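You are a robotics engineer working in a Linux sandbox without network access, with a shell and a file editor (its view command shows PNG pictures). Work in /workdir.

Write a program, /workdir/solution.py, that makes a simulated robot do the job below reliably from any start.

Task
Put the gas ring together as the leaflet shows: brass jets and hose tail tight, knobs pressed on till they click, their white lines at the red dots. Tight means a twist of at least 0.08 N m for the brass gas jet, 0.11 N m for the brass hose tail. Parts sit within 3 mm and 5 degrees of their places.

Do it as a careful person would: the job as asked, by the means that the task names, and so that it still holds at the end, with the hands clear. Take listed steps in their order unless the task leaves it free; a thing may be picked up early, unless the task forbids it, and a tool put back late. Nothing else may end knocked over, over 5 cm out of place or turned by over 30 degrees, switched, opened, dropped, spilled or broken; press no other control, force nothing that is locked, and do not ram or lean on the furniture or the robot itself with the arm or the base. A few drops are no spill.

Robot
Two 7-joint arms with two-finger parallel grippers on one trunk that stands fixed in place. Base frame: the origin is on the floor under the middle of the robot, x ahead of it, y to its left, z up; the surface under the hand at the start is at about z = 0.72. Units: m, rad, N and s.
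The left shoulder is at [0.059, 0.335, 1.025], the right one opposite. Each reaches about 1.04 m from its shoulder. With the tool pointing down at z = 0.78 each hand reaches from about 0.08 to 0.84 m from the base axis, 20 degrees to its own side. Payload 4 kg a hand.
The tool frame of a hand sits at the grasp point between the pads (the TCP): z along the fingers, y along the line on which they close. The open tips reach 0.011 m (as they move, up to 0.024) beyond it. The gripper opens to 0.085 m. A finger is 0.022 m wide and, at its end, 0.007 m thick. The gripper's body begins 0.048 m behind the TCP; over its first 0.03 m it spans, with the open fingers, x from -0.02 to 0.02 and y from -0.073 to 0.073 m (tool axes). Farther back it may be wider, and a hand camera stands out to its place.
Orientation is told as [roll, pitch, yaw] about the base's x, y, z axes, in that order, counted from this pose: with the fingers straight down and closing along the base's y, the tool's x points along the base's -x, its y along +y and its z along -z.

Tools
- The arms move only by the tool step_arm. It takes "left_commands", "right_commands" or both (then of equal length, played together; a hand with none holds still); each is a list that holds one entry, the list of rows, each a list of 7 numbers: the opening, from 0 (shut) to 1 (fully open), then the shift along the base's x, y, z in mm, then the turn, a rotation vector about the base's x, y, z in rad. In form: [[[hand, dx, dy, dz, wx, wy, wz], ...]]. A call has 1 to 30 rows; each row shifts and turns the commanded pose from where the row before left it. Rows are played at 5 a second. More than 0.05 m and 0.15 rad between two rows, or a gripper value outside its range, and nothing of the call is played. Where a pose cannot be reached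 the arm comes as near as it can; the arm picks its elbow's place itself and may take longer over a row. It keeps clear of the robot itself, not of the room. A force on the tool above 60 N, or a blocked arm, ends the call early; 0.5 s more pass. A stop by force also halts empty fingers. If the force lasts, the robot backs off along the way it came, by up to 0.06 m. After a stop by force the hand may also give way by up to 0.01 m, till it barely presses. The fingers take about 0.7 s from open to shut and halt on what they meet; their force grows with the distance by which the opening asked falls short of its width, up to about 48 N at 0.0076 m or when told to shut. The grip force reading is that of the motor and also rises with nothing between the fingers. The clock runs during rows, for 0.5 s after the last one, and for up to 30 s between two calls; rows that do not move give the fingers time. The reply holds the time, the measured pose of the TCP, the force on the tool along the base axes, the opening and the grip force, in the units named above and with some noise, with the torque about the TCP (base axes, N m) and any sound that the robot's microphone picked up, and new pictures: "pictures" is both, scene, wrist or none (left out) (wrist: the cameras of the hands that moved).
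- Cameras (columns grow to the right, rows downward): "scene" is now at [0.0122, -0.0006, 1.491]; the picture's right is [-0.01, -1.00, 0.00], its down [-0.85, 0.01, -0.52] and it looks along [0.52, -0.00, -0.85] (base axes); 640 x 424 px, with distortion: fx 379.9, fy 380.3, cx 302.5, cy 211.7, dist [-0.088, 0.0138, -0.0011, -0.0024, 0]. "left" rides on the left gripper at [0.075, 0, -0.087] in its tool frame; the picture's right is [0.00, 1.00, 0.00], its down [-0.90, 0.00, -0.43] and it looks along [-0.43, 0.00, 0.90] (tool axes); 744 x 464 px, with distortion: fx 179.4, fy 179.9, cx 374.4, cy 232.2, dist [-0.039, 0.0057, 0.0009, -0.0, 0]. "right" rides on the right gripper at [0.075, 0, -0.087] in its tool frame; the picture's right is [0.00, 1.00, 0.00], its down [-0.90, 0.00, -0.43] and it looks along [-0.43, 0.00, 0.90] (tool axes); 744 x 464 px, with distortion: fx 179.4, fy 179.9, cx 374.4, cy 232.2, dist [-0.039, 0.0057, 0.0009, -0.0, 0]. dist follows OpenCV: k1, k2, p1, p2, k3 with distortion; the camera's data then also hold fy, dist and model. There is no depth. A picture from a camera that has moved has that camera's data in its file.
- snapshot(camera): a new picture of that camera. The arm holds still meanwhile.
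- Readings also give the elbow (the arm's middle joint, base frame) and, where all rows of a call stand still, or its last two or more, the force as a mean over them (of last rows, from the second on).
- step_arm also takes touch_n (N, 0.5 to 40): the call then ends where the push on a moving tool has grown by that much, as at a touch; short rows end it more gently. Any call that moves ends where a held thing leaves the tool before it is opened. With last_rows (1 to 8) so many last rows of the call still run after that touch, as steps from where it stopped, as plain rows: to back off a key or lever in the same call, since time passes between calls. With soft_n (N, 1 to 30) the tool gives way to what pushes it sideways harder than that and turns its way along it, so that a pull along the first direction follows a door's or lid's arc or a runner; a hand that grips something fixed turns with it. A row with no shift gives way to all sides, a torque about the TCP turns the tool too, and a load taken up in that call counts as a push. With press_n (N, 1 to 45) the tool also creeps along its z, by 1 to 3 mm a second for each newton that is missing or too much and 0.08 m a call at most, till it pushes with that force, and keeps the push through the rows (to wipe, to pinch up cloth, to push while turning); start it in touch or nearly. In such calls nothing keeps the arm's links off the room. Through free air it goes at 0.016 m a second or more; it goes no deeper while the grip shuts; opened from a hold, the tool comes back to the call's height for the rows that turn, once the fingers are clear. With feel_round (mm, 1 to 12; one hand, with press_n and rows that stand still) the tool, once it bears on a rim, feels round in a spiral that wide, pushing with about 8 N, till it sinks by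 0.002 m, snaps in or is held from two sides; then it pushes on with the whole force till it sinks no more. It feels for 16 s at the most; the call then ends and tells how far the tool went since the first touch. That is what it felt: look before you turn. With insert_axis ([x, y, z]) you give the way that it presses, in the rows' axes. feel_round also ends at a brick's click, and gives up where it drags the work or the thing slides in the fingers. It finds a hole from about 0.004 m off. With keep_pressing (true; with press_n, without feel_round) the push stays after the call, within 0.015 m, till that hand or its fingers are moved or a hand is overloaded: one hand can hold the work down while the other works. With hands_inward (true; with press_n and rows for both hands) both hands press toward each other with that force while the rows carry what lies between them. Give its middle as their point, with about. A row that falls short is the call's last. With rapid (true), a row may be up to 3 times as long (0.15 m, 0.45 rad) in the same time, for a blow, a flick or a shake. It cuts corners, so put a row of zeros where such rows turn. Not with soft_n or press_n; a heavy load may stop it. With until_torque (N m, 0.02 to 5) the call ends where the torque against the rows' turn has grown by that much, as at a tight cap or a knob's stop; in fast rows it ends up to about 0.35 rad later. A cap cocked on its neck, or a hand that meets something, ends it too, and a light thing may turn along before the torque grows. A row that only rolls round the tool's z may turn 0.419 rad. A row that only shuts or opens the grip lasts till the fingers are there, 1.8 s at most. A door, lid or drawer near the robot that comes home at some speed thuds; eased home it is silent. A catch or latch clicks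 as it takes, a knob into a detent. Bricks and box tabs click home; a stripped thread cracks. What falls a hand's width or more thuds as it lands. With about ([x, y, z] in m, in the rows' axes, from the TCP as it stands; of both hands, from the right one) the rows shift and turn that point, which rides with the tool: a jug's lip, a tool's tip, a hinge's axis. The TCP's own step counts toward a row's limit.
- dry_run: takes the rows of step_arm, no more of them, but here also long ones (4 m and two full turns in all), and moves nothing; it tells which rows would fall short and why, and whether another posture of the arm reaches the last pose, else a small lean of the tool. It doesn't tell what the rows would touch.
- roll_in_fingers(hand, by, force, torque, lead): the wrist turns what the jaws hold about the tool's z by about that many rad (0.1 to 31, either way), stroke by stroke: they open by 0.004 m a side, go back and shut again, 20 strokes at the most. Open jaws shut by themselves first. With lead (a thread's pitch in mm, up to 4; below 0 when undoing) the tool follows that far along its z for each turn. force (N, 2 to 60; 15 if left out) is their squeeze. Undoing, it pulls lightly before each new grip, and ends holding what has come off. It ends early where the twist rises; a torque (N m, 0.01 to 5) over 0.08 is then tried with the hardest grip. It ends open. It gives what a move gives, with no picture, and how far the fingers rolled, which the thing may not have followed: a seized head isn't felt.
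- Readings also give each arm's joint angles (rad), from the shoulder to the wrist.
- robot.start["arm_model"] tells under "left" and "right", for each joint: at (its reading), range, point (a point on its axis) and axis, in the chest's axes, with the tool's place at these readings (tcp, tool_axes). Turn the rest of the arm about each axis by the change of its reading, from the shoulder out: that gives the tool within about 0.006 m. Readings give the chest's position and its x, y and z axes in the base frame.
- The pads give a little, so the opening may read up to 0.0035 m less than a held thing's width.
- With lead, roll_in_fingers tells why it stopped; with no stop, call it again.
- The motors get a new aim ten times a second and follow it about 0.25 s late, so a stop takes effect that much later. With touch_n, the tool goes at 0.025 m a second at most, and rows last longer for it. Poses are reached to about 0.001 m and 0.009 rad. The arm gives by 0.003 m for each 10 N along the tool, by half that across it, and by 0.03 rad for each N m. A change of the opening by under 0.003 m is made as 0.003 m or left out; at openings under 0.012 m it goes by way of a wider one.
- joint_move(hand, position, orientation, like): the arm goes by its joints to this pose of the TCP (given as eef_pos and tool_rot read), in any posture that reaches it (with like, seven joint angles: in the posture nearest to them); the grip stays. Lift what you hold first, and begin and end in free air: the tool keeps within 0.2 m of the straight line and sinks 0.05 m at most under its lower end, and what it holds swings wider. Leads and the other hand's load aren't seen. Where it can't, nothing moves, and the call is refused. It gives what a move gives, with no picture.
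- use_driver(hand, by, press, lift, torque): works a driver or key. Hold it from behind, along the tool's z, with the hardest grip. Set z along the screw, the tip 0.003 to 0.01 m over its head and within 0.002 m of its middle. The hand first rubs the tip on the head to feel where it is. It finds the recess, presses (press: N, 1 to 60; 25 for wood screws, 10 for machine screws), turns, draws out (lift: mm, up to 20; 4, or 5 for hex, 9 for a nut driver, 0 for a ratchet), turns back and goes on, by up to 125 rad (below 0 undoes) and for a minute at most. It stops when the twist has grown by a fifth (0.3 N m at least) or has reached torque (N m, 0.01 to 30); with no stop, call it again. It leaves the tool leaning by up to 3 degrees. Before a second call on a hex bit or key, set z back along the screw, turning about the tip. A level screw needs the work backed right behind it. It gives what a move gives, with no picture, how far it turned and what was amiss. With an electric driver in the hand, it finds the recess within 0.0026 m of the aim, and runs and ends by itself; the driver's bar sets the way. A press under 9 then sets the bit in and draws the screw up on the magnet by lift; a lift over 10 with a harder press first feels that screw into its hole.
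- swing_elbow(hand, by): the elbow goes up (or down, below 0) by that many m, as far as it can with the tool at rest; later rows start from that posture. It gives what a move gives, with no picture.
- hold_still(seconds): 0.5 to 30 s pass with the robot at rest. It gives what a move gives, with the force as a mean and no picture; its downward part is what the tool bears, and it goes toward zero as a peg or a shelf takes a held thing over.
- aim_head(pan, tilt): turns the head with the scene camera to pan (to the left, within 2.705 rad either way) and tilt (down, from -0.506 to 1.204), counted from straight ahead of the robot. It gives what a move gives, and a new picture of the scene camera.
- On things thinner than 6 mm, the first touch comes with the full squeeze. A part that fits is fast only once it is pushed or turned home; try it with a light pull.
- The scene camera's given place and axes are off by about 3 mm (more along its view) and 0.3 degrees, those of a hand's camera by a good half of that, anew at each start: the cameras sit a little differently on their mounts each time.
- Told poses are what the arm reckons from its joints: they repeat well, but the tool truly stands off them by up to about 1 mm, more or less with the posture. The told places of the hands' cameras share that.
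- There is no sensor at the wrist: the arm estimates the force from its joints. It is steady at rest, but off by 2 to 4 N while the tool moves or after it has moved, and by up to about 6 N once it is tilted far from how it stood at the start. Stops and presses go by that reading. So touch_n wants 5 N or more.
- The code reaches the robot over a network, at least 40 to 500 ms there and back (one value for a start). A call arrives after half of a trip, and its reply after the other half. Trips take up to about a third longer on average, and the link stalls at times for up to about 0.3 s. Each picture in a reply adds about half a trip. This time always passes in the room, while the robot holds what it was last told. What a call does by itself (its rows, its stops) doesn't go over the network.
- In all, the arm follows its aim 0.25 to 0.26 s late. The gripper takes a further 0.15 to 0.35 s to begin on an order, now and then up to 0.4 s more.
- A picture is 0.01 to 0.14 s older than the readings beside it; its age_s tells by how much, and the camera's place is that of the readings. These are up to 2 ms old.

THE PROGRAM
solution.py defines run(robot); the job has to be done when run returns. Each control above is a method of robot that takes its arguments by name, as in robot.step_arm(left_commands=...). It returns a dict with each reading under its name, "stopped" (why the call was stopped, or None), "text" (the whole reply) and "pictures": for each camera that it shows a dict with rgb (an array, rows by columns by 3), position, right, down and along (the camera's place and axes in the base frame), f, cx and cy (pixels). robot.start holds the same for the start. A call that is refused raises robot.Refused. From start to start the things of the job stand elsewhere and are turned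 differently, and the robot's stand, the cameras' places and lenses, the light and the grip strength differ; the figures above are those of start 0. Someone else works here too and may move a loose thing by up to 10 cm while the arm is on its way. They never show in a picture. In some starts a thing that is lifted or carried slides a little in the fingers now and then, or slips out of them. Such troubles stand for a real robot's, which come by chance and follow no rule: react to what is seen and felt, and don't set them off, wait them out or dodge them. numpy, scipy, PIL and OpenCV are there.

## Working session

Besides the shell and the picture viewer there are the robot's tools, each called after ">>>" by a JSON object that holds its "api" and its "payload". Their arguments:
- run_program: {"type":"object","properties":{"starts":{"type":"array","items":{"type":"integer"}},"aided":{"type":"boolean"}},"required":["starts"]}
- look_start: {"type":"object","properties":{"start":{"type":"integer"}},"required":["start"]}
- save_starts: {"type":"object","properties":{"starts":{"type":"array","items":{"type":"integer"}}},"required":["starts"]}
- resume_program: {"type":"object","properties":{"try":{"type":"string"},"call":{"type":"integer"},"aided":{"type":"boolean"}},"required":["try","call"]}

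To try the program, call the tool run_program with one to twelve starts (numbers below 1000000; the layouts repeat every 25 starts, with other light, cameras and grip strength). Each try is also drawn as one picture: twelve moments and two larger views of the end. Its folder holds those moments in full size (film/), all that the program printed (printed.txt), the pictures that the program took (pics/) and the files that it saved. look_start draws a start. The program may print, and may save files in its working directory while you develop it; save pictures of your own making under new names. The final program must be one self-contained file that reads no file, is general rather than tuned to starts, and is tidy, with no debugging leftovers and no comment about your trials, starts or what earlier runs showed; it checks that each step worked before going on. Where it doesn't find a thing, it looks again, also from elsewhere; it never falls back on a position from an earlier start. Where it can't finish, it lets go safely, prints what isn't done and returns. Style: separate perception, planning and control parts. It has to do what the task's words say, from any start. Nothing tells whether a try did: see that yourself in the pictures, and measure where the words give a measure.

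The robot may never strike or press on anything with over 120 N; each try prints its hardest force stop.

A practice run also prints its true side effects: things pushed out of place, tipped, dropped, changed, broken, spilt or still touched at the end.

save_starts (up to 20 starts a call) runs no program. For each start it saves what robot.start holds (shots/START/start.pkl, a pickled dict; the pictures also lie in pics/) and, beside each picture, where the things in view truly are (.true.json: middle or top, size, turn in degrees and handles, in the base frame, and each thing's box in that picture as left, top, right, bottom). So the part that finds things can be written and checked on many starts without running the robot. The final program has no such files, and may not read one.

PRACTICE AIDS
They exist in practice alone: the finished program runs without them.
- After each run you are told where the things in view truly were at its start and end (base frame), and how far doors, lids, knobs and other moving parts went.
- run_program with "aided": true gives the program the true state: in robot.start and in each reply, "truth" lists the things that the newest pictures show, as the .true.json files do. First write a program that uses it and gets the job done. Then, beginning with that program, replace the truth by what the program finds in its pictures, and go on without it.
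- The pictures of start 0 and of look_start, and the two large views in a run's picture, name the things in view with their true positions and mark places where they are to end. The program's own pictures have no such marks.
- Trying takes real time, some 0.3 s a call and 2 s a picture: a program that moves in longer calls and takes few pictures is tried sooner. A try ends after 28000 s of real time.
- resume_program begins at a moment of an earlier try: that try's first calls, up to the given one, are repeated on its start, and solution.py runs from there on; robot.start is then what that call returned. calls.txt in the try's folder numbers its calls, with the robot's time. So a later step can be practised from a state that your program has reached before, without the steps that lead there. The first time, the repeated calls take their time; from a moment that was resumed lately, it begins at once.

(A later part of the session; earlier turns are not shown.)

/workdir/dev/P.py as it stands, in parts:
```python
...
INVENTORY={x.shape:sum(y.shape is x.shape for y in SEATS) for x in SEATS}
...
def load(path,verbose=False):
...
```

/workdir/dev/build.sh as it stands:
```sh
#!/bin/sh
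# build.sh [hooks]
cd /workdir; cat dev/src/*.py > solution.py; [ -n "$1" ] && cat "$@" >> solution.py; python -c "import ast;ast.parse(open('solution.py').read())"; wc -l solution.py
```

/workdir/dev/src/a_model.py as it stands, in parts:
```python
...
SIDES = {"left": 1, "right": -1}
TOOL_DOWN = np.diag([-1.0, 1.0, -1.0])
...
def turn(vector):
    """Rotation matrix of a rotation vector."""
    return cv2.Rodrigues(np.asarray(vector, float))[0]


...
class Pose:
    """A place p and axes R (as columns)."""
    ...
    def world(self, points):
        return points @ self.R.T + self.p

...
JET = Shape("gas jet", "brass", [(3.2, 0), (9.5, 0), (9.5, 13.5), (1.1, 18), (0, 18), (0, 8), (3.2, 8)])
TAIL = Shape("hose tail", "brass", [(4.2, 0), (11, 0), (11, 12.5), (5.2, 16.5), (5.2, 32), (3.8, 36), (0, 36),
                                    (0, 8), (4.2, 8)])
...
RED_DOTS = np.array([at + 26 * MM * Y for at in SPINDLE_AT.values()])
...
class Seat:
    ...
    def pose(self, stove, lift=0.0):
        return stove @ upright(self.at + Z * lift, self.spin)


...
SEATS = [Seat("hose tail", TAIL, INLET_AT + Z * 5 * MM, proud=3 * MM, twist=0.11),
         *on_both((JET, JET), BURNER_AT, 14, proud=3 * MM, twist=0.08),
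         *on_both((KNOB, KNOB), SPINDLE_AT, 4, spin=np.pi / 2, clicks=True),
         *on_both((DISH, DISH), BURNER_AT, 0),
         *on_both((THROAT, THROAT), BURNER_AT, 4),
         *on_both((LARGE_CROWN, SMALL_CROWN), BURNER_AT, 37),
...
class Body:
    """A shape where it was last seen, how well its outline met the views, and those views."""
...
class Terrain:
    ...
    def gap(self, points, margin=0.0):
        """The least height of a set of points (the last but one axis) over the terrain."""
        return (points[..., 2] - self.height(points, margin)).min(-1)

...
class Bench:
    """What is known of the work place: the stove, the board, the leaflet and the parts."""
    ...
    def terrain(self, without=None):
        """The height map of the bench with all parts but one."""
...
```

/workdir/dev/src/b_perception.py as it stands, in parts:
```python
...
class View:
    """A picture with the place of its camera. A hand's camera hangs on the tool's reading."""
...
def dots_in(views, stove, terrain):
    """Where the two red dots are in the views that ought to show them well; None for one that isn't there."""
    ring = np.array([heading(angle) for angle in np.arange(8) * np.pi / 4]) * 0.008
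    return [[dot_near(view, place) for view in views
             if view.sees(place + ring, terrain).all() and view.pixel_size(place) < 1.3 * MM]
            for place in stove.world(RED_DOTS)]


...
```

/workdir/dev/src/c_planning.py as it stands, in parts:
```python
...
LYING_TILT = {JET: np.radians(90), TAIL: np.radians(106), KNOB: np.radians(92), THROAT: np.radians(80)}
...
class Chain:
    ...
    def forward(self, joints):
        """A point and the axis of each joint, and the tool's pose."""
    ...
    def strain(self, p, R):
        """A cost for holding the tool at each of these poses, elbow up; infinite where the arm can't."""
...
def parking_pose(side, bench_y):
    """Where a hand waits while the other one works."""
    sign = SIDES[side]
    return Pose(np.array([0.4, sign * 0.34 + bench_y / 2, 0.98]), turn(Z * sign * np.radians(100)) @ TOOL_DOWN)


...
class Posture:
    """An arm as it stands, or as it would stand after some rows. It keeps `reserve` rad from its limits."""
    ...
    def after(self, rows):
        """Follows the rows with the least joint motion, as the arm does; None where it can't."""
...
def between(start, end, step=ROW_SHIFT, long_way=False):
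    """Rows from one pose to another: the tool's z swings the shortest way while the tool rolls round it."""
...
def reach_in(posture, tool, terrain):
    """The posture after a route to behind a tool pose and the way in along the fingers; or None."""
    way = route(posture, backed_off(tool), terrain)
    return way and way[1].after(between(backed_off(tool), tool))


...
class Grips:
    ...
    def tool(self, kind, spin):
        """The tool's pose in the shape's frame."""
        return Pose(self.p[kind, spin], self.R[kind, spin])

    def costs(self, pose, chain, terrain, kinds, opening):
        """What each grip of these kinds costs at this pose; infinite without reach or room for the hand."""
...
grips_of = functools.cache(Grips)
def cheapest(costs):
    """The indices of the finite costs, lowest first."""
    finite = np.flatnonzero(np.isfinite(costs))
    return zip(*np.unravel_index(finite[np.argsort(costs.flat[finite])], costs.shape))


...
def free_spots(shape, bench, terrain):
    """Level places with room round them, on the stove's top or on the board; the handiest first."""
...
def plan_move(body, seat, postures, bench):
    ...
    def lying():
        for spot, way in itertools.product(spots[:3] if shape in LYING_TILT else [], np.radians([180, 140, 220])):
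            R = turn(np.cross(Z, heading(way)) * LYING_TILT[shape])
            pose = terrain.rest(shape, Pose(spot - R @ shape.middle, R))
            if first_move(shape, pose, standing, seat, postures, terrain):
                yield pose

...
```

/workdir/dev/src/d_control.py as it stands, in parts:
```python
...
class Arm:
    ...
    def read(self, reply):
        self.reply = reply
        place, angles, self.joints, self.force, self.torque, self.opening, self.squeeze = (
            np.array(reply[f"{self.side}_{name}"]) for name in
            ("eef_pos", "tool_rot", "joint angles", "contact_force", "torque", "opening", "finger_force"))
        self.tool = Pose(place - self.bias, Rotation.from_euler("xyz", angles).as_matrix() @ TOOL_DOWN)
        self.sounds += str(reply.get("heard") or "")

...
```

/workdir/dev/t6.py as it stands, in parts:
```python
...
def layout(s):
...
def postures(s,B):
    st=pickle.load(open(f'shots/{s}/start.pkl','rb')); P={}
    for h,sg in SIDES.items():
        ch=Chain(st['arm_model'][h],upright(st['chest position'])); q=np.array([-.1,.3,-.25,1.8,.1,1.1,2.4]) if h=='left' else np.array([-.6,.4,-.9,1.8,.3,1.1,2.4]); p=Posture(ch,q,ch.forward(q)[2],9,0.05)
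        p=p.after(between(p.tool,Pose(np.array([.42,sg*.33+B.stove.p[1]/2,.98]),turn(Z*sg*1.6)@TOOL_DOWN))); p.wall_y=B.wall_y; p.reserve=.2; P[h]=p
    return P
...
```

```bash
cd /workdir; python - <<'EOF'
s=open('dev/t6.py').read()
s=s.replace("p=Posture(ch,q,ch.forward(q)[2],9,0.05)","p=Posture(ch,q,ch.forward(q)[2],9,np.array([9.,9,9]),0.05)")
s=s.replace("p=p.after(between(p.tool,Pose(np.array([.42,sg*.33+B.stove.p[1]/2,.98]),turn(Z*sg*1.6)@TOOL_DOWN))); p.wall_y=B.wall_y;","p=p.after(between(p.tool,parking_pose(h,B.stove.p[1]))); p.wall_y=B.wall_y; p.other_hand=parking_pose('left' if h=='right' else 'right',B.stove.p[1]).p;")
open('dev/t6.py','w').write(s)
EOF
cat > dev/R.py <<'EOF'
# load views of a run made with hooks
exec(open('/workdir/dev/P.py').read())
import json
from PIL import Image
def run_views(run):
    L=pickle.load(open(f'/workdir/runs/{run}/log.pkl','rb')); files=sorted(glob.glob(f'/workdir/runs/{run}/pics/*.png'))
    return L,files
def get_view(run,L,n):
    e=L['views'][n]; fs=glob.glob(f"/workdir/runs/{run}/pics/{e['call']:03d}_{e['side']}.png")
    pic=dict(e['pic'],rgb=np.array(Image.open(fs[0]).convert('RGB')))
    v=View(pic,Pose(*e['tool']),e['opening'],e['mount']); v.rgb=pic['rgb']; v.truth=e['truth']; v.n=n; return v
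SH={s.name:s for s in INVENTORY}
def bench_of(st):
    B=Bench(Pose(*st['stove'])); B.board=Pose(*st['board']); B.leaflet=st['leaflet'] and Pose(*st['leaflet'])
    B.loose=[Body(SH[n],Pose(*p)) for n,p in st['loose']]; B.fitted=[Body(SH[n],Pose(*p)) for n,p in st['fitted']]
    return B
EOF
ls runs/013_start1/pics | sed -n '1,8p;120,126p'; python -c "
import pickle; L=pickle.load(open('runs/013_start1/log.pkl','rb')); print([(e['call'],e['side']) for e in L['views']][:70])"
(python dev/t6.py 0 1 2 3 4 5 6 7 8 9 10 11 12 > /tmp/p1.txt 2>&1 &) ; python dev/t6.py 13 14 15 16 17 18 19 20 21 22 23 24 > /tmp/p2.txt 2>&1; sleep 15; cat /tmp/p1.txt /tmp/p2.txt | sed -E 's/@\[[^]]*\]//g' | cut -c1-330
```

```text
000_left.json
000_left.png
000_right.json
000_right.png
000_scene.json
000_scene.png
004_right.json
004_right.png
317_left.png
319_left.json
319_left.png
321_right.json
321_right.png
332_right.json
332_right.png
[(0, 'left'), (0, 'right'), (3, 'right'), (4, 'right'), (5, 'right'), (6, 'right'), (7, 'right'), (8, 'right'), (10, 'left'), (11, 'left'), (12, 'left'), (13, 'left'), (14, 'left'), (15, 'left'), (16, 'left'), (17, 'left'), (18, 'left'), (19, 'left'), (20, 'left'), (21, 'left'), (22, 'left'), (23, 'left'), (24, 'left'), (26, 'right'), (27, 'right'), (28, 'right'), (29, 'right'), (30, 'right'), (31, 'right'), (32, 'right'), (33, 'right'), (34, 'right'), (35, 'right'), (36, 'right'), (37, 'right'), (46, 'right'), (47, 'right'), (48, 'right'), (57, 'right'), (58, 'right'), (60, 'left'), (69, 'left'), (70, 'left'), (127, 'left'), (128, 'left'), (129, 'left'), (140, 'left'), (141, 'left'), (178, 'left'), (179, 'left'), (181, 'right'), (192, 'right'), (193, 'right'), (250, 'right'), (251, 'right'), (253, 'left'), (264, 'left'), (265, 'left'), (272, 'left'), (273, 'left'),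 (275, 'right'), (286, 'right'), (287, 'right'), (288, 'right'), (289, 'right'), (290, 'right'), (298, 'right'), (299, 'right'), (300, 'right'), (301, 'right')]
0 4s tail:r43>38 ~l28/90 | jet:l0>0 ~l0/180 | jet:r10>10 ~r10/90 | knob:l0>0 | knob:l0>0 | ring:l38>38 | ring:r38>38 | throat:l19>19 | throat:r19>19 | crown:l0>0 | crown:l19>19 | cap:l0>0 | cap:r10>10 | support:l0>0 | support:r8>0
1 4s tail:r1>14T106,r61>45T0,l19>19 ~l28/90 | jet:l0>0 ~l0/180 | jet:r10>10 ~r10/90 | knob:l0>0 | knob:r0>0 | ring:l38>38 | ring:r38>38 | throat:l19>19 | throat:r19>19 | crown:r28>28 | crown:l19>19 | cap:l0>0 | cap:r10>10 | support:l8>10 | support:r0>0
2 3s tail:l19>19 ~l28/90 | jet:l0>0 ~l0/180 | jet:r10>10 ~r10/90 | knob:l0>0 | knob:r0>0 | ring:l38>38 | ring:r38>38 | throat:l10>10 | throat:r10>10 | crown:r28>28 | crown:l19>19 | cap:l0>0 | cap:r10>10 | support:l0>0 | support:r0>0
3 4s tail:r62>45T0,l19>19 ~l28/90 | jet:l0>0 ~l0/180 | jet:r10>10 ~r10/90 | knob:l0>0 | knob:r0>0 | ring:l38>38 | ring:r38>38 | throat:l19>19 | throat:r19>19 | crown:r28>28 | crown:l19>19 | cap:l7>28T0,l0>0 | cap:r10>10 | support:l5>10 | support:r0>0
4 4s tail:l23>0T106,l61>45T0,r19>19 ~r28/90 | jet:l10>10 ~l19/120 | jet:r0>0 ~r0/180 | knob:r19>10 | knob:r0>0 | ring:l38>38 | ring:r38>38 | throat:l19>19 | throat:r19>19 | crown:r19>19 | crown:l28>28 | cap:l10>10 | cap:r3>28T0,r0>0 | support:l0>0 | support:r8>0
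5 3s tail:l19>19 ~l28/90 | jet:l0>0 ~l0/180 | jet:r10>10 ~r10/90 | knob:l0>0 | knob:l0>0 | ring:l38>38 | ring:r38>38 | throat:l19>19 | throat:r19>19 | crown:r28>28 | crown:l19>19 | cap:l0>0 | cap:r25>10 | support:l0>0 | support:r0>0
6 5s tail:l18>0T106,r61>45T0,l19>19 ~l28/90 | jet:l0>0 ~l0/180 | jet:r19>0T90,r62>28 ~r10/90 | knob:l0>0 | knob:r0>0 | ring:l38>38 | ring:r25>38 | throat:l10>10 | throat:r10>10 | crown:r28>28 | crown:l19>19 | cap:l2>28T0,l19>19T0,l0>0 | cap:r10>10 | support:l4>10 | support:r0>0
7 4s tail:l24>0T106,r61>45T0,l10>10 ~l19/90 | jet:l0>0 ~l0/180 | jet:r10>10 ~r19/90 | knob:l0>0 | knob:l0>0 | ring:l38>38 | ring:r38>38 | throat:l10>10 | throat:r28>28 | crown:l28>28 | crown:l10>10 | cap:l0>0 | cap:r10>10 | support:l0>0 | support:r10>10
8 4s tail:l46>61T0,l19>19 ~l28/90 | jet:l0>0 ~l0/180 | jet:r10>10 ~r10/90 | knob:l0>0 | knob:r0>0 | ring:l38>38 | ring:r27>38 | throat:l10>10 | throat:r19>19 | crown:r28>28 | crown:l19>19 | cap:l0>0 | cap:r27>10 | support:l4>10 | support:r0>0
9 4s tail:r19>16T106,r61>45T0,l19>19 ~l28/90 | jet:l0>0 ~l0/180 | jet:r10>10 ~r10/90 | knob:l0>0 | knob:r0>0 | ring:l38>38 | ring:r26>38 | throat:l19>19 | throat:r10>10 | crown:r28>28 | crown:l19>19 | cap:l0>0 | cap:r10>10 | support:l0>0 | support:r0>0
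10 3s tail:l19>19 ~l19/90 | jet:l0>0 ~l0/180 | jet:r10>10 ~r19/90 | knob:l0>0 | knob:l0>0 | ring:l38>38 | ring:r38>38 | throat:l19>19 | throat:r19>19 | crown:l19>19 | crown:l10>10 | cap:l0>0 | cap:r10>10 | support:l10>10 | support:r10>10
11 4s tail:l4>0T106,r61>45T0,l19>19 ~l28/90 | jet:l0>0 ~l0/180 | jet:r10>10 ~r10/90 | knob:l0>0 | knob:r0>0 | ring:l38>38 | ring:r38>38 | throat:l10>10 | throat:r19>19 | crown:r28>28 | crown:l19>19 | cap:l0>0 | cap:r10>10 | support:l0>0 | support:r0>0
12 4s tail:l0>0T106,r61>45T0,l10>10 ~l19/120 | jet:l0>0 ~l0/180 | jet:l10>10 ~l10/90 | knob:l0>0 | knob:l0>0 | ring:l38>38 | ring:r38>38 | throat:l19>19 | throat:r19>19 | crown:l10>10 | crown:l10>10 | cap:l0>0 | cap:r22>10 | support:l0>0 | support:r10>10
13 4s tail:r45>61T0,l19>19 ~l19/90 | jet:l0>0 ~l0/180 | jet:r10>10 ~r19/90 | knob:l8>28 | knob:l0>0 | ring:l38>38 | ring:r38>38 | throat:l15>10 | throat:r10>10 | crown:l19>19 | crown:l10>10 | cap:l0>0 | cap:r10>10 | support:l0>0 | support:r10>10
14 5s tail:l5>0T106,r61>45T0,r19>19 ~r28/90 | jet:l10>10 ~l10/120 | jet:l14>0T90,r62>28 ~r10/120 | knob:l0>0 | knob:l15>10 | ring:l38>38 | ring:r38>38 | throat:l10>10 | throat:r10>10 | crown:r19>19 | crown:l19>19 | cap:l10>10 | cap:r10>10 | support:l8>10 | support:r0>0
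15 4s tail:r45>61T0,l19>19 ~l28/90 | jet:l0>0 ~l0/180 | jet:r10>10 ~r10/90 | knob:l0>0 | knob:r16>28 | ring:l38>38 | ring:r27>38 | throat:l19>19 | throat:r10>10 | crown:r28>28 | crown:l19>19 | cap:l0>0 | cap:r10>10 | support:l15>19 | support:r7>0
16 6s tail:FAIL ~l28/90 | jet:l0>0 ~l0/180 | jet:r10>10 ~r10/90 | knob:l0>0 | knob:l19>10 | ring:l38>38 | ring:r38>38 | throat:l19>19 | throat:r10>10 | crown:r28>28 | crown:l19>19 | cap:l0>0 | cap:r25>10 | support:l0>0 | support:r0>0
17 5s tail:r2>14T106,r61>45T0,l19>19 ~l28/90 | jet:r14>0T90,r52>38 ~l0/180 | jet:r10>10 ~r10/90 | knob:l0>0 | knob:l14>19 | ring:l38>38 | ring:r25>38 | throat:l19>19 | throat:r42>38 | crown:r28>28 | crown:l19>19 | cap:l0>0 | cap:r25>10 | support:l11>10 | support:r0>0
18 4s tail:l10>10 ~l19/90 | jet:l0>0 ~l0/180 | jet:l10>10 ~l19/120 | knob:l19>19 | knob:l0>0 | ring:l38>38 | ring:r38>38 | throat:l10>10 | throat:r19>19 | crown:l19>19 | crown:l10>10 | cap:l0>0 | cap:r10>10 | support:l6>10 | support:r10>10
19 7s tail:l7>0T106,r61>45T0,l19>19 ~l28/90 | jet:l0>0 ~l0/180 | jet:FAIL ~r10/90 | knob:l0>0 | knob:r0>0 | ring:l38>38 | ring:r38>38 | throat:l19>19 | throat:r19>19 | crown:r28>28 | crown:l19>19 | cap:l3>28T0,l0>0 | cap:r10>10 | support:l0>0 | support:r0>0
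20 4s tail:l12>0T106,r61>45T0,l19>19 ~l28/90 | jet:l0>0 ~l0/180 | jet:r10>10 ~r10/90 | knob:l0>0 | knob:r0>0 | ring:l38>38 | ring:r38>38 | throat:l10>10 | throat:r10>10 | crown:r28>28 | crown:l19>19 | cap:l0>0 | cap:r10>10 | support:l3>10 | support:r0>0
21 5s tail:r16>14T106,r61>45T0,l19>19 ~l28/90 | jet:l0>0 ~l0/180 | jet:r10>10 ~r10/90 | knob:l0>0 | knob:r0>0 | ring:l38>38 | ring:r38>38 | throat:l21>10T80,l44>38 | throat:r19>19 | crown:r28>28 | crown:l19>19 | cap:l0>0 | cap:r10>10 | support:l8>10 | support:r0>0
22 3s tail:r43>38 ~l28/90 | jet:l0>0 ~l0/180 | jet:r10>10 ~r10/90 | knob:l0>0 | knob:r0>0 | ring:l38>38 | ring:r38>38 | throat:l19>19 | throat:r16>10 | crown:r28>28 | crown:l19>19 | cap:l0>0 | cap:r10>10 | support:l8>10 | support:r0>0
23 3s tail:r54>53T0,r19>19 ~r19/60 | jet:l10>10 ~l19/120 | jet:r0>0 ~r0/180 | knob:r0>0 | knob:r0>0 | ring:l38>38 | ring:r38>38 | throat:l19>19 | throat:r19>19 | crown:r19>19 | crown:l28>28 | cap:l10>10 | cap:r25>10 | support:l3>10 | support:r0>0
24 4s tail:l45>61T0,r19>19 ~r19/60 | jet:l10>10 ~l19/120 | jet:r0>0 ~r0/180 | knob:l4>28 | knob:r0>0 | ring:l38>38 | ring:r38>38 | throat:l19>19 | throat:r10>10 | crown:r19>19 | crown:l28>28 | cap:l10>10 | cap:r0>0 | support:l0>0 | support:r0>0
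```

```bash
cd /workdir; cat > dev/t7.py <<'EOF'
exec(open('dev/t6.py').read().split("if __name__")[0])
for s,sh,k in ((16,TAIL,0),(19,JET,2)):
    B=layout(s); P=postures(s,B); seat=SEATS[k]
    c=[b for b in B.loose if b.shape is sh]; b=max(c,key=lambda b:b.pose.tilt); ter=B.terrain(b)
    print(s,b.middle*1000,b.pose.z,np.degrees(b.pose.tilt),'board',B.board.p*1000,'gap',ter.gap(b.pose.world(sh.sparse)))
    g=grips_of(sh)
    for h in SIDES:
        c=g.costs(b.pose,P[h].chain,ter,np.ones(len(g.leans),bool),g.opening)
        st=P[h].chain.strain(b.pose.world(g.p),b.pose.R@g.R)
        print(h,np.isfinite(st).sum(),np.isfinite(c).sum(),sorted(set(np.degrees(g.leans[np.isfinite(c).any(1)]).round())))
        print(sum(bool(reach_in(P[h],b.pose@g.tool(*k),ter)) for k in list(cheapest(c))[:50]))
    print([x*1000 for x in free_spots(sh,B,ter)])
    print([(o.shape.name,(o.middle*1000).round()) for o in B.loose if np.linalg.norm(o.middle-b.middle)<.1])
EOF
python dev/t7.py; grep -h "hose tail\|gas jet" runs/013_start19/log.txt | head -4 | cut -c1-150
```

```text
16 [501.   7. 733.] [-0.93  0.32  0.19] 79.0 board [655.  43. 730.] gap -0.01119502567463071
left 3174 0 []
0
right 3334 0 []
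0
[array([620.,  43., 772.]), array([690.,  43., 772.]), array([620., -57., 772.]), array([620., 143., 772.]), array([540., 123., 730.])]
[('gas jet', array([518.,  71., 739.])), ('gas jet', array([543., -17., 739.])), ('knob', array([501., -74., 736.])), ('hose tail', array([501.,   7., 733.]))]
19 [481. -61. 729.] [ 0.  0. -1.] 180.0 board [655.  43. 730.] gap -2.8610229518832853e-08
left 4772 1998 [np.float64(122.0), np.float64(135.0), np.float64(150.0), np.float64(165.0), np.float64(180.0)]
50
right 4996 1871 [np.float64(122.0), np.float64(135.0), np.float64(150.0), np.float64(165.0), np.float64(180.0)]
50
[array([620.,  43., 772.]), array([680.,  43., 772.]), array([610., -47., 772.]), array([610., 133., 772.]), array([530.,  53., 730.])]
[('gas jet', array([481., -61., 729.])), ('hose tail', array([537., -22., 739.]))]
[34 97]    hose tail [536.8 -22.1 738.7] tilt 105 yaw -11 score 0.70 TRUE err [-0.2 -0.1 -0.3] tilt 1
[34 97]    gas jet [543.  103.1 739.4] tilt 0 yaw -5 score 0.70 TRUE err [-0.   0.1  0.4] tilt 0 z [0
[34 97]    gas jet [481.2 -61.1 729.4] tilt 180 yaw 2 score 0.70 TRUE err [ 0.2 -0.1  0.4] tilt 180 z
[34 97] ===== hose tail
```

```bash
cd /workdir; python - <<'EOF'
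p='dev/src/c_planning.py'; s=open(p).read()
old='''        for spot, way in itertools.product(spots[:3] if shape in LYING_TILT else [], np.radians([180, 140, 220])):
'''
new='''        for spot, way in itertools.product(spots if shape in LYING_TILT else [], np.radians([180, 140, 220, 100, 260])):
'''
assert old in s; open(p,'w').write(s.replace(old,new))
EOF
python dev/t6.py 19 | cut -c1-260
cat > dev/t8.py <<'EOF'
exec(open('dev/R.py').read())
run='013_start1'; L,_=run_views(run)
B=bench_of(L['states'][-1])
import re
files=sorted(glob.glob(f'runs/{run}/pics/*.png'),key=lambda f:int(os.path.basename(f)[:3]))
print(len(files),len(L['views']),[os.path.basename(f) for f in files[:12]])
EOF
python dev/t8.py; sed -n 1,12p runs/013_start1/calls.txt | cut -c1-150
```

```text
19 7s tail:l7>0@[-56, 0, 14]T106,r61>45@[-73, 0, 5]T0,l19>19 ~l28/90 | jet:l0>0 ~l0/180 | jet:r30>60@[-71, -9, 9]T90,l52>38 ~r10/90 | knob:l0>0 | knob:r0>0 | ring:l38>38 | ring:r38>38 | throat:l19>19 | throat:r19>19 | crown:r28>28 | crown:l19>19 | cap:l3>28@[-
105 90 ['000_scene.png', '000_left.png', '000_right.png', '004_right.png', '005_right.png', '006_right.png', '008_right.png', '009_right.png', '011_right.png', '014_left.png', '015_left.png', '017_left.png']
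1 1.8 s swing_elbow
2 5.0 s step_arm
3 7.8 s step_arm
4 9.7 s step_arm
5 13.1 s step_arm
6 16.6 s step_arm
7 19.6 s step_arm
8 23.1 s step_arm
9 26.6 s step_arm
10 29.8 s step_arm
11 31.6 s step_arm
12 35.1 s step_arm
```

```bash
cd /workdir; head -c 400 runs/013_start1/pics/004_right.json; echo; python - <<'EOF'
s=open('dev/R.py').read()
a=s.index('def run_views'); b=s.index('SH={')
s=s[:a]+'''def run_log(run):
    L=pickle.load(open(f'/workdir/runs/{run}/log.pkl','rb'))
    fs=sorted(glob.glob(f'/workdir/runs/{run}/pics/*t.json'),key=lambda f:int(os.path.basename(f).split('_')[0])); fs=[f for f in fs if 'true' not in f]
    pos=[json.load(open(f)) for f in fs]; k=0
    for e in L['views']:
        while not np.allclose(pos[k]['position'],e['pic']['position'],atol=6e-5): k=(k+1)%len(fs)
        e['file']=fs[k][:-4]+'png'
    return L
def get_view(L,n):
    e=L['views'][n]
    pic=dict(e['pic'],rgb=np.array(Image.open(e['file']).convert('RGB')))
    v=View(pic,Pose(*e['tool']),e['opening'],e['mount']); v.rgb=pic['rgb']; v.truth=e['truth']; v.n=n; return v
'''+s[b:]
open('dev/R.py','w').write(s)
EOF
cat > dev/t8.py <<'EOF'
exec(open('dev/R.py').read())
for run in ('013_start1','013_start4','013_start17','013_start21'):
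    L=run_log(run); B=bench_of(L['states'][-1]); out=[]
    first=[s['call'] for s in L['states'] if s['to_do'][0]=='right knob'][0]
    for n,e in enumerate(L['views']):
        if first<e['call']<first+50:
            v=get_view(L,n); d=dots_in([v],B.stove,B.terrain())
            out.append((n,[x and ('None' if x[0] is None else round(float(np.linalg.norm(x[0]-p)*1000),1)) for x,p in zip(d,B.stove.world(RED_DOTS))]))
    print(run,out)
EOF
timeout 200 python dev/t8.py
```

```text
{"position": [0.5059, 0.1006, 0.8954], "right": [0.326, 0.944, 0.0506], "down": [0.5473, -0.2322, 0.8041], "along": [0.7708, -0.2344, -0.5924], "f": 179.4, "cx": 374.4, "cy": 232.2, "fy": 179.9, "dist": [-0.039, 0.0057, 0.0009, -0.0, 0], "model": "radial", "age_s": 0.024}
013_start1 [(60, [[], []]), (61, [[], []]), (62, [[], 0.4]), (63, [0.4, []]), (64, [[], 0.2]), (65, [0.4, 0.5]), (66, [[], 0.4]), (67, [[], []]), (68, [0.1, []]), (69, [[], 0.2]), (70, [0.6, 0.7]), (71, [[], []]), (72, [[], 0.3]), (73, [0.5, []]), (74, [[], []]), (75, [[], []])]
013_start4 [(68, [[], []]), (69, [[], 0.2]), (70, [[], []]), (71, [0.1, []]), (72, [0.4, []]), (73, [[], 0.3]), (74, [[], []]), (75, [[], []]), (76, [[], []]), (77, [[], []]), (78, [[], []]), (79, [[], []]), (80, [[], []]), (81, [[], []]), (82, [0.2, 0.2]), (83, [0.4, 'None']), (84, [[], 0.5]), (85, [[], 0.1])]Traceback (most recent call last):
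  File "/workdir/dev/t8.py", line 4, in <module>
    first=[s['call'] for s in L['states'] if s['to_do'][0]=='right knob'][0]
          ~~~~~~~~~~~~~~~~~~~~~~~~~~~~~~~~~~~~~~~~~~~~~~~~~~~~~~~~~~~~~~~^^^
IndexError: list index out of range
```

```bash
cd /workdir; dev/build.sh dev/hooks.py; python -m pyflakes solution.py 2>/dev/null | head
```

```text
1794 solution.py
```

>>> {"api": "run_program", "payload": {"starts": [27,26,42,44,46,41], "aided": true}}

```text
start 27: the program ran to its end; ended at 1060 s after 426 calls; force stops 0; side effects: none; picture: runs/014_start27/film.png
truly, at the start (base frame, m): burner drip ring middle [0.568, 0.418, 0.737], turned -90.0 degrees; burner throat middle [0.791, 0.281, 0.749], turned 66.0 degrees; large flame crown middle [0.675, -0.197, 0.736], turned -90.0 degrees; large burner cap middle [0.576, 0.289, 0.737], turned -3.0 degrees; round pan support middle [0.748, 0.427, 0.763], turned 64.0 degrees; burner drip ring middle [0.552, -0.37, 0.737], turned -93.0 degrees; burner throat middle [0.79, -0.193, 0.749], turned 0.0 degrees; small flame crown middle [0.675, 0.283, 0.736], turned -90.0 degrees; small burner cap middle [0.581, -0.228, 0.737], turned -36.0 degrees; round pan support middle [0.723, -0.319, 0.763], turned -90.0 degrees; brass gas jet middle [0.516, 0.089, 0.739], turned 104.0 degrees; gas ring knob middle [0.52, 0.19, 0.74], turned -25.0 degrees; brass gas jet middle [0.539, -0.112, 0.739], turned -84.0 degrees; gas ring knob middle [0.53, -0.159, 0.74], turned -109.0 degrees; brass hose tail middle [0.543, 0.043, 0.748], turned -90.0 degrees; table gas ring middle [0.693, 0.043, 0.761], turned -90.0 degrees
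truly, at the end (base frame, m): burner drip ring middle [0.718, 0.14, 0.779], turned -150.0 degrees; burner throat middle [0.717, 0.14, 0.795], turned 53.0 degrees; large flame crown middle [0.718, 0.14, 0.815], turned -107.0 degrees; large burner cap middle [0.718, 0.14, 0.822], turned -18.0 degrees; round pan support middle [0.717, 0.14, 0.805], turned 0.0 degrees; burner drip ring middle [0.717, -0.054, 0.779], turned -92.0 degrees; burner throat middle [0.718, -0.054, 0.795], turned 14.0 degrees; small flame crown middle [0.717, -0.054, 0.815], turned -59.0 degrees; small burner cap middle [0.718, -0.054, 0.822], turned -85.0 degrees; round pan support middle [0.717, -0.054, 0.805], turned -90.0 degrees; gas ring knob middle [0.618, 0.091, 0.785], turned -89.0 degrees; gas ring knob middle [0.618, -0.006, 0.785], turned -91.0 degrees; brass hose tail middle [0.773, 0.043, 0.794], turned -129.0 degrees
The gas ring is put together.
[426 1060] end; cpu 38 rss 426

start 26: the program ran to its end; ended at 985 s after 462 calls; force stops 0; side effects: none; picture: runs/014_start26/film.png
truly, at the start (base frame, m): burner drip ring middle [0.561, 0.465, 0.737], turned 2.0 degrees; burner throat middle [0.847, 0.315, 0.739], turned -109.0 degrees; large flame crown middle [0.675, -0.197, 0.736], turned -90.0 degrees; large burner cap middle [0.555, 0.305, 0.737], turned -33.0 degrees; round pan support middle [0.76, 0.465, 0.761], turned -46.0 degrees; burner drip ring middle [0.551, -0.347, 0.737], turned -87.0 degrees; burner throat middle [0.845, -0.188, 0.739], turned -7.0 degrees; small flame crown middle [0.675, 0.283, 0.736], turned -90.0 degrees; small burner cap middle [0.574, -0.232, 0.737], turned -157.0 degrees; round pan support middle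 [0.723, -0.319, 0.763], turned -90.0 degrees; brass gas jet middle [0.518, 0.134, 0.739], turned 165.0 degrees; gas ring knob middle [0.532, 0.209, 0.74], turned 33.0 degrees; brass gas jet middle [0.553, 0.001, 0.739], turned -117.0 degrees; gas ring knob middle [0.543, -0.132, 0.74], turned -119.0 degrees; brass hose tail middle [0.56, 0.076, 0.739], turned -1.0 degrees; table gas ring middle [0.693, 0.043, 0.761], turned -90.0 degrees
truly, at the end (base frame, m): burner drip ring middle [0.718, 0.141, 0.779], turned -42.0 degrees; burner throat middle [0.717, 0.14, 0.795], turned -135.0 degrees; large flame crown middle [0.717, 0.14, 0.815], turned 30.0 degrees; large burner cap middle [0.717, 0.141, 0.822], turned -49.0 degrees; round pan support middle [0.717, 0.14, 0.805], turned -90.0 degrees; burner drip ring middle [0.717, -0.054, 0.779], turned -102.0 degrees; burner throat middle [0.717, -0.053, 0.795], turned 17.0 degrees; small flame crown middle [0.717, -0.053, 0.815], turned -62.0 degrees; small burner cap middle [0.718, -0.053, 0.822], turned -63.0 degrees; round pan support middle [0.717, -0.054, 0.805], turned -90.0 degrees; gas ring knob middle [0.618, 0.092, 0.785], turned -88.0 degrees; gas ring knob middle [0.618, -0.005, 0.785], turned -94.0 degrees; brass hose tail middle [0.773, 0.043, 0.794], turned 154.0 degrees
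The gas ring is put together.
[462 984] end; cpu 41 rss 434

start 42: the program ran to its end; ended at 1469 s after 616 calls; force stops 0; side effects: none; picture: runs/014_start42/film.png
truly, at the start (base frame, m): burner drip ring middle [0.575, 0.432, 0.737], turned 121.0 degrees; burner throat middle [0.837, 0.2, 0.739], turned 96.0 degrees; large flame crown middle [0.675, -0.197, 0.736], turned -90.0 degrees; large burner cap middle [0.559, 0.297, 0.737], turned -33.0 degrees; round pan support middle [0.758, 0.464, 0.761], turned 111.0 degrees; burner drip ring middle [0.524, -0.39, 0.736], turned 74.0 degrees; burner throat middle [0.841, -0.18, 0.74], turned -133.0 degrees; small flame crown middle [0.675, 0.283, 0.736], turned -90.0 degrees; small burner cap middle [0.503, -0.282, 0.734], turned -155.0 degrees; round pan support middle [0.719, -0.346, 0.763], turned 95.0 degrees; brass gas jet middle [0.489, 0.105, 0.729], turned 104.0 degrees; gas ring knob middle [0.525, 0.197, 0.74], turned -162.0 degrees; brass gas jet middle [0.543, -0.017, 0.739], turned -90.0 degrees; gas ring knob middle [0.503, -0.11, 0.737], turned 159.0 degrees; brass hose tail middle [0.541, 0.027, 0.739], turned -28.0 degrees
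truly, at the end (base frame, m): burner drip ring middle [0.718, 0.14, 0.779], turned -26.0 degrees; burner throat middle [0.718, 0.14, 0.795], turned 68.0 degrees; large flame crown middle [0.718, 0.14, 0.815], turned -121.0 degrees; large burner cap middle [0.719, 0.14, 0.822], turned -23.0 degrees; round pan support middle [0.718, 0.141, 0.805], turned 90.0 degrees; burner drip ring middle [0.719, -0.054, 0.779], turned -78.0 degrees; burner throat middle [0.718, -0.053, 0.795], turned 132.0 degrees; small flame crown middle [0.719, -0.053, 0.815], turned -63.0 degrees; small burner cap middle [0.719, -0.053, 0.822], turned 60.0 degrees; round pan support middle [0.718, -0.054, 0.805], turned -180.0 degrees; gas ring knob middle [0.619, 0.092, 0.785], turned -90.0 degrees; gas ring knob middle [0.619, -0.005, 0.785], turned -87.0 degrees; brass hose tail middle [0.774, 0.043, 0.794], turned 122.0 degrees
34.9]
[262 658] EXC in take Hindered("the fingers didn't close on the part")
[269 674] inspect False [] gas jet [543.6 -16.2 738.9] tilt 0 yaw -1 score 0.73 TRUE err [-10.4 -94.2  -0.1] tilt 0 yaw -83.0 z [0.73, 0.748]
[269 674] SEARCH gas jet [543.6 -16.2 738.9]
[460 1114] STOP stopped in row 7 (right hand): the held thing left the tool; the commanded pose is now the measured one
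[460 1114] EXC in travel Hindered('stopped in row 7 (right hand): the held thing left the tool; the commanded pose is now the measured one')
[460 1114] deliver False off [ -94.  -141.8   75.9] o 0.0349
[460 1114] deliver False off [ 14.3  12.1 104.2] o 0.0349
[468 1131] inspect False [] burner throat [ 606.5 -189.6  750.9] tilt 82 yaw -30 score 0.60 TRUE err [27.5 67.4 -0.1] tilt 80 yaw -84.0 z [0.717, 0.785]
[468 1131] SEARCH burner throat [ 606.5 -189.6  750.9]
[492 1196] HEARD thud
[492 1196] STOP stopped in row 6 (right hand): the held thing left the tool; the commanded pose is now the measured one
[492 1196] EXC in travel Hindered('stopped in row 6 (right hand): the held thing left the tool; the commanded pose is now the measured one')
[492 1196] deliver False off [ -29.1 -231.4   26.1] o 0.0027
[492 1196] deliver False off [ 12.6 105.7 105.1] o 0.0027
[500 1212] inspect False [] large flame crown [689.2 -90.4 815.4] tilt 1 yaw -8 score 0.65 TRUE err [ 8.2 76.6 79.4] tilt 0 yaw -92.0 z [0.73, 0.742]
[500 1212] SEARCH large flame crown [689.2 -90.4 815.4]
[532 1285] HEARD thud
[532 1285] STOP stopped in row 7 (left hand): the held thing left the tool; the commanded pose is now the measured one
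[532 1285] EXC in travel Hindered('stopped in row 7 (left hand): the held thing left the tool; the commanded pose is now the measured one')
[532 1285] deliver False off [-89.9  88.2  26.3] o 0.008
[532 1285] deliver False off [ 69.2 -67.8 111.3] o 0.008
[540 1300] inspect False [] large burner cap [628.4 229.2 779.5] tilt 0 yaw -6 score 0.59 TRUE err [ 41.4 -38.8  42.5] tilt 0 yaw -36.0 z [0.73, 0.745]
[540 1300] SEARCH large burner cap [628.4 229.2 779.5]
[564 1353] STOP stopped in row 4 (right hand): the held thing left the tool; the commanded pose is now the measured one
[564 1353] EXC in travel Hindered('stopped in row 4 (right hand): the held thing left the tool; the commanded pose is now the measured one')
[564 1353] deliver False off [-118.  -304.7   47.7] o 0.0023
[564 1353] deliver False off [ 8.2 19.9 93.4] o 0.0023
The gas ring is put together.
[616 1469] end; cpu 59 rss 450

start 44: the program ran to its end; ended at 1071 s after 475 calls; force stops 0; side effects: none; picture: runs/014_start44/film.png
truly, at the start (base frame, m): burner drip ring middle [0.535, 0.435, 0.737], turned 47.0 degrees; burner throat middle [0.854, 0.225, 0.739], turned 115.0 degrees; large flame crown middle [0.688, -0.192, 0.736], turned -166.0 degrees; large burner cap middle [0.501, 0.296, 0.734], turned 71.0 degrees; round pan support middle [0.721, 0.46, 0.763], turned -106.0 degrees; burner drip ring middle [0.521, -0.369, 0.737], turned 145.0 degrees; burner throat middle [0.834, -0.194, 0.739], turned -125.0 degrees; small flame crown middle [0.706, 0.283, 0.736], turned -26.0 degrees; small burner cap middle [0.515, -0.234, 0.737], turned 115.0 degrees; round pan support middle [0.723, -0.319, 0.763], turned -90.0 degrees; brass gas jet middle [0.543, 0.103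, 0.739], turned -90.0 degrees; gas ring knob middle [0.515, 0.155, 0.74], turned -95.0 degrees; brass gas jet middle [0.481, -0.061, 0.729], turned 34.0 degrees; gas ring knob middle [0.549, -0.161, 0.74], turned -35.0 degrees; brass hose tail middle [0.537, -0.022, 0.739], turned -142.0 degrees; table gas ring middle [0.693, 0.043, 0.761], turned -90.0 degrees
truly, at the end (base frame, m): burner drip ring middle [0.717, 0.14, 0.779], turned 2.0 degrees; burner throat middle [0.718, 0.14, 0.795], turned 98.0 degrees; large flame crown middle [0.718, 0.14, 0.815], turned 178.0 degrees; large burner cap middle [0.718, 0.14, 0.822], turned 95.0 degrees; round pan support middle [0.717, 0.141, 0.805], turned 180.0 degrees; burner drip ring middle [0.717, -0.054, 0.779], turned 131.0 degrees; burner throat middle [0.717, -0.054, 0.795], turned -96.0 degrees; small flame crown middle [0.718, -0.054, 0.815], turned -25.0 degrees; small burner cap middle [0.718, -0.053, 0.822], turned 56.0 degrees; round pan support middle [0.717, -0.055, 0.805], turned -90.0 degrees; gas ring knob middle [0.619, 0.091, 0.785], turned -93.0 degrees; gas ring knob middle [0.619, -0.006, 0.785], turned -90.0 degrees; brass hose tail middle [0.774, 0.043, 0.794], turned 119.0 degrees
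[36 122] dots False [[array([0.4, 0.3])], [array([2.9, 1.8])]]
The gas ring is put together.
[475 1070] end; cpu 40 rss 448

start 46: the program ran to its end; ended at 1031 s after 414 calls; force stops 0; side effects: none; picture: runs/014_start46/film.png
truly, at the start (base frame, m): burner drip ring middle [0.532, 0.42, 0.737], turned -121.0 degrees; burner throat middle [0.836, 0.258, 0.741], turned 49.0 degrees; large flame crown middle [0.675, -0.197, 0.736], turned -90.0 degrees; large burner cap middle [0.532, 0.275, 0.737], turned 7.0 degrees; round pan support middle [0.779, 0.436, 0.761], turned 23.0 degrees; burner drip ring middle [0.563, -0.388, 0.737], turned 24.0 degrees; burner throat middle [0.839, -0.131, 0.739], turned 59.0 degrees; small flame crown middle [0.675, 0.283, 0.736], turned -90.0 degrees; small burner cap middle [0.575, -0.219, 0.737], turned -90.0 degrees; round pan support middle [0.723, -0.319, 0.763], turned -90.0 degrees; brass gas jet middle [0.543, 0.103, 0.739], turned -90.0 degrees; gas ring knob middle [0.54, 0.183, 0.74], turned -115.0 degrees; brass gas jet middle [0.543, -0.017, 0.739], turned -90.0 degrees; gas ring knob middle [0.531, -0.061, 0.74], turned 168.0 degrees; brass hose tail middle [0.548, 0.02, 0.739], turned -92.0 degrees; table gas ring middle [0.693, 0.043, 0.761], turned -90.0 degrees
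truly, at the end (base frame, m): burner drip ring middle [0.532, 0.419, 0.737], turned -121.0 degrees; burner throat middle [0.836, 0.258, 0.741], turned 49.0 degrees; large flame crown middle [0.675, -0.197, 0.736], turned -90.0 degrees; large burner cap middle [0.532, 0.274, 0.737], turned 7.0 degrees; round pan support middle [0.78, 0.437, 0.761], turned 22.0 degrees; burner drip ring middle [0.563, -0.388, 0.737], turned 24.0 degrees; burner throat middle [0.839, -0.131, 0.739], turned 59.0 degrees; small flame crown middle [0.675, 0.283, 0.736], turned -90.0 degrees; small burner cap middle [0.575, -0.219, 0.737], turned -90.0 degrees; round pan support middle [0.723, -0.319, 0.763], turned -90.0 degrees; brass gas jet middle [0.533, 0.129, 0.801], turned -127.0 degrees; gas ring knob middle [0.536, -0.052, 0.74], turned 173.0 degrees; brass hose tail middle [0.641, 0.101, 0.795], turned 161.0 degrees; table gas ring middle [0.584, 0.043, 0.766], turned -45.0 degrees
[48 161] confirm view 37 None moved None
[149 390] deliver False off [-0.3 -0.2 -2.6] o 0.0185
[150 393] EXC in travel Hindered('the arm fell short')
[150 393] deliver False off [-0.7  2.2 59.7] o 0.0187
[155 402] measure_stove None
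[160 413] dots False [[array([-5.8,  1. ]), array([-10.1,  -8.3])], [array([-2.2, -4.8])]]
[164 426] confirm view 58 None moved None
[169 445] confirm view 61 None moved None
[180 474] STOP stopped in row 2 (left hand): it sank and bears again, or is held from two sides; the commanded pose is now th
[180 474] deliver False off [-1.8  3.8  5.5] o 0.0187
[192 494] dots False [[array([-5. ,  0.9])], [array([-2.1, -3.7])]]
[202 530] deliver False off [-0.2  7.5  5.3] o 0.0185
[213 550] dots False [[array([-4.8,  0.9])], [array([-1.8, -3.5])]]
[225 574] STOP stopped in row 2 (left hand): it sank and bears again, or is held from two sides; the commanded pose is now th
[225 574] deliver False off [0.2 3.6 5.7] o 0.0185
[237 594] dots False [[array([-4.9,  0.2])], [array([-1.4, -4. ])]]
[249 633] deliver False off [1.5 3.6 4.4] o 0.0187
[260 653] dots False [[array([-4. ,  0.8])], [array([-1.1, -3.8])]]
[271 676] STOP stopped in row 2 (left hand): it sank and bears again, or is held from two sides; the commanded pose is now th
[271 676] deliver False off [-3.2  4.4  5.2] o 0.0185
[280 692] dots False [[array([-4.8,  0.1])], [array([-1.4, -4.2])]]
[290 728] deliver False off [0.6 3.1 5.6] o 0.0187
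[301 746] dots False [[array([-4.4,  1. ])], [array([-1.3, -3.4])]]
[315 788] deliver False off [0.3 0.1 6.4] o 0.0187
[326 806] dots False [[array([-4.5,  0.3])], [array([-1.2, -4. ])]]
[340 848] deliver False off [-2.4  4.9  6.4] o 0.0187
[349 864] dots False [[array([-4.3,  0.1])], [array([-1.2, -4. ])]]
[359 900] deliver False off [2.  2.4 5.7] o 0.0185
[368 916] dots False [[array([-2.9,  0.6])], [array([ 0.3, -4. ])]]
[382 957] deliver False off [-0.9  2.2  7.1] o 0.0187
[394 978] dots False [[array([-4.2,  0.2])], [array([-0.8, -4.1])]]
[404 1014] deliver False off [-6.7  2.9  4.5] o 0.0187
Stopped, because the left gas jet can't be placed: it doesn't stay in its place. Not fitted: left gas jet, right gas jet, left knob, right knob, left drip ring, right drip ring, left burner throat, right burner throat, left large flame crown, right small flame crown, left large burner cap, right small burner cap, left pan support, right pan support
[414 1031] end; cpu 51 rss 546

start 41: the program ran to its end; ended at 631 s after 295 calls; force stops 0; side effects: none; picture: runs/014_start41/film.png
truly, at the start (base frame, m): burner drip ring middle [0.546, 0.45, 0.737], turned -141.0 degrees; burner throat middle [0.831, 0.245, 0.739], turned 2.0 degrees; large flame crown middle [0.675, -0.197, 0.736], turned -90.0 degrees; large burner cap middle [0.534, 0.298, 0.737], turned 97.0 degrees; round pan support middle [0.784, 0.382, 0.763], turned -154.0 degrees; burner drip ring middle [0.537, -0.352, 0.737], turned -68.0 degrees; burner throat middle [0.785, -0.206, 0.749], turned -7.0 degrees; small flame crown middle [0.623, 0.272, 0.736], turned -152.0 degrees; small burner cap middle [0.502, -0.181, 0.734], turned -68.0 degrees; round pan support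 middle [0.723, -0.319, 0.763], turned -90.0 degrees; brass gas jet middle [0.518, 0.071, 0.739], turned -139.0 degrees; gas ring knob middle [0.542, 0.211, 0.74], turned -75.0 degrees; brass gas jet middle [0.543, -0.017, 0.739], turned -90.0 degrees; gas ring knob middle [0.501, -0.074, 0.736], turned 164.0 degrees; brass hose tail middle [0.501, 0.007, 0.733], turned 161.0 degrees; table gas ring middle [0.693, 0.043, 0.761], turned -90.0 degrees
truly, at the end (base frame, m): burner drip ring middle [0.546, 0.45, 0.737], turned -141.0 degrees; burner throat middle [0.831, 0.245, 0.739], turned 2.0 degrees; large flame crown middle [0.675, -0.197, 0.736], turned -90.0 degrees; large burner cap middle [0.534, 0.298, 0.737], turned 97.0 degrees; round pan support middle [0.784, 0.382, 0.763], turned -154.0 degrees; burner drip ring middle [0.537, -0.352, 0.737], turned -68.0 degrees; burner throat middle [0.785, -0.206, 0.749], turned -7.0 degrees; small flame crown middle [0.623, 0.272, 0.736], turned -152.0 degrees; small burner cap middle [0.501, -0.181, 0.733], turned -67.0 degrees; round pan support middle [0.723, -0.319, 0.763], turned -90.0 degrees; brass gas jet middle [0.718, 0.14, 0.795], turned -121.0 degrees; gas ring knob middle [0.618, 0.091, 0.785], turned -92.0 degrees; brass gas jet middle [0.717, -0.054, 0.795], turned -53.0 degrees; gas ring knob middle [0.501, -0.074, 0.736], turned 163.0 degrees; brass hose tail middle [0.773, 0.043, 0.794], turned -125.0 degrees
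[285 614] measure_stove None
[288 619] measure_stove None
[291 624] measure_stove None
Stopped, because the stove's red dots can't be made out. Not fitted: left knob, right knob, left drip ring, right drip ring, left burner throat, right burner throat, left large flame crown, right small flame crown, left large burner cap, right small burner cap, left pan support, right pan support
[295 631] end; cpu 32 rss 432
```

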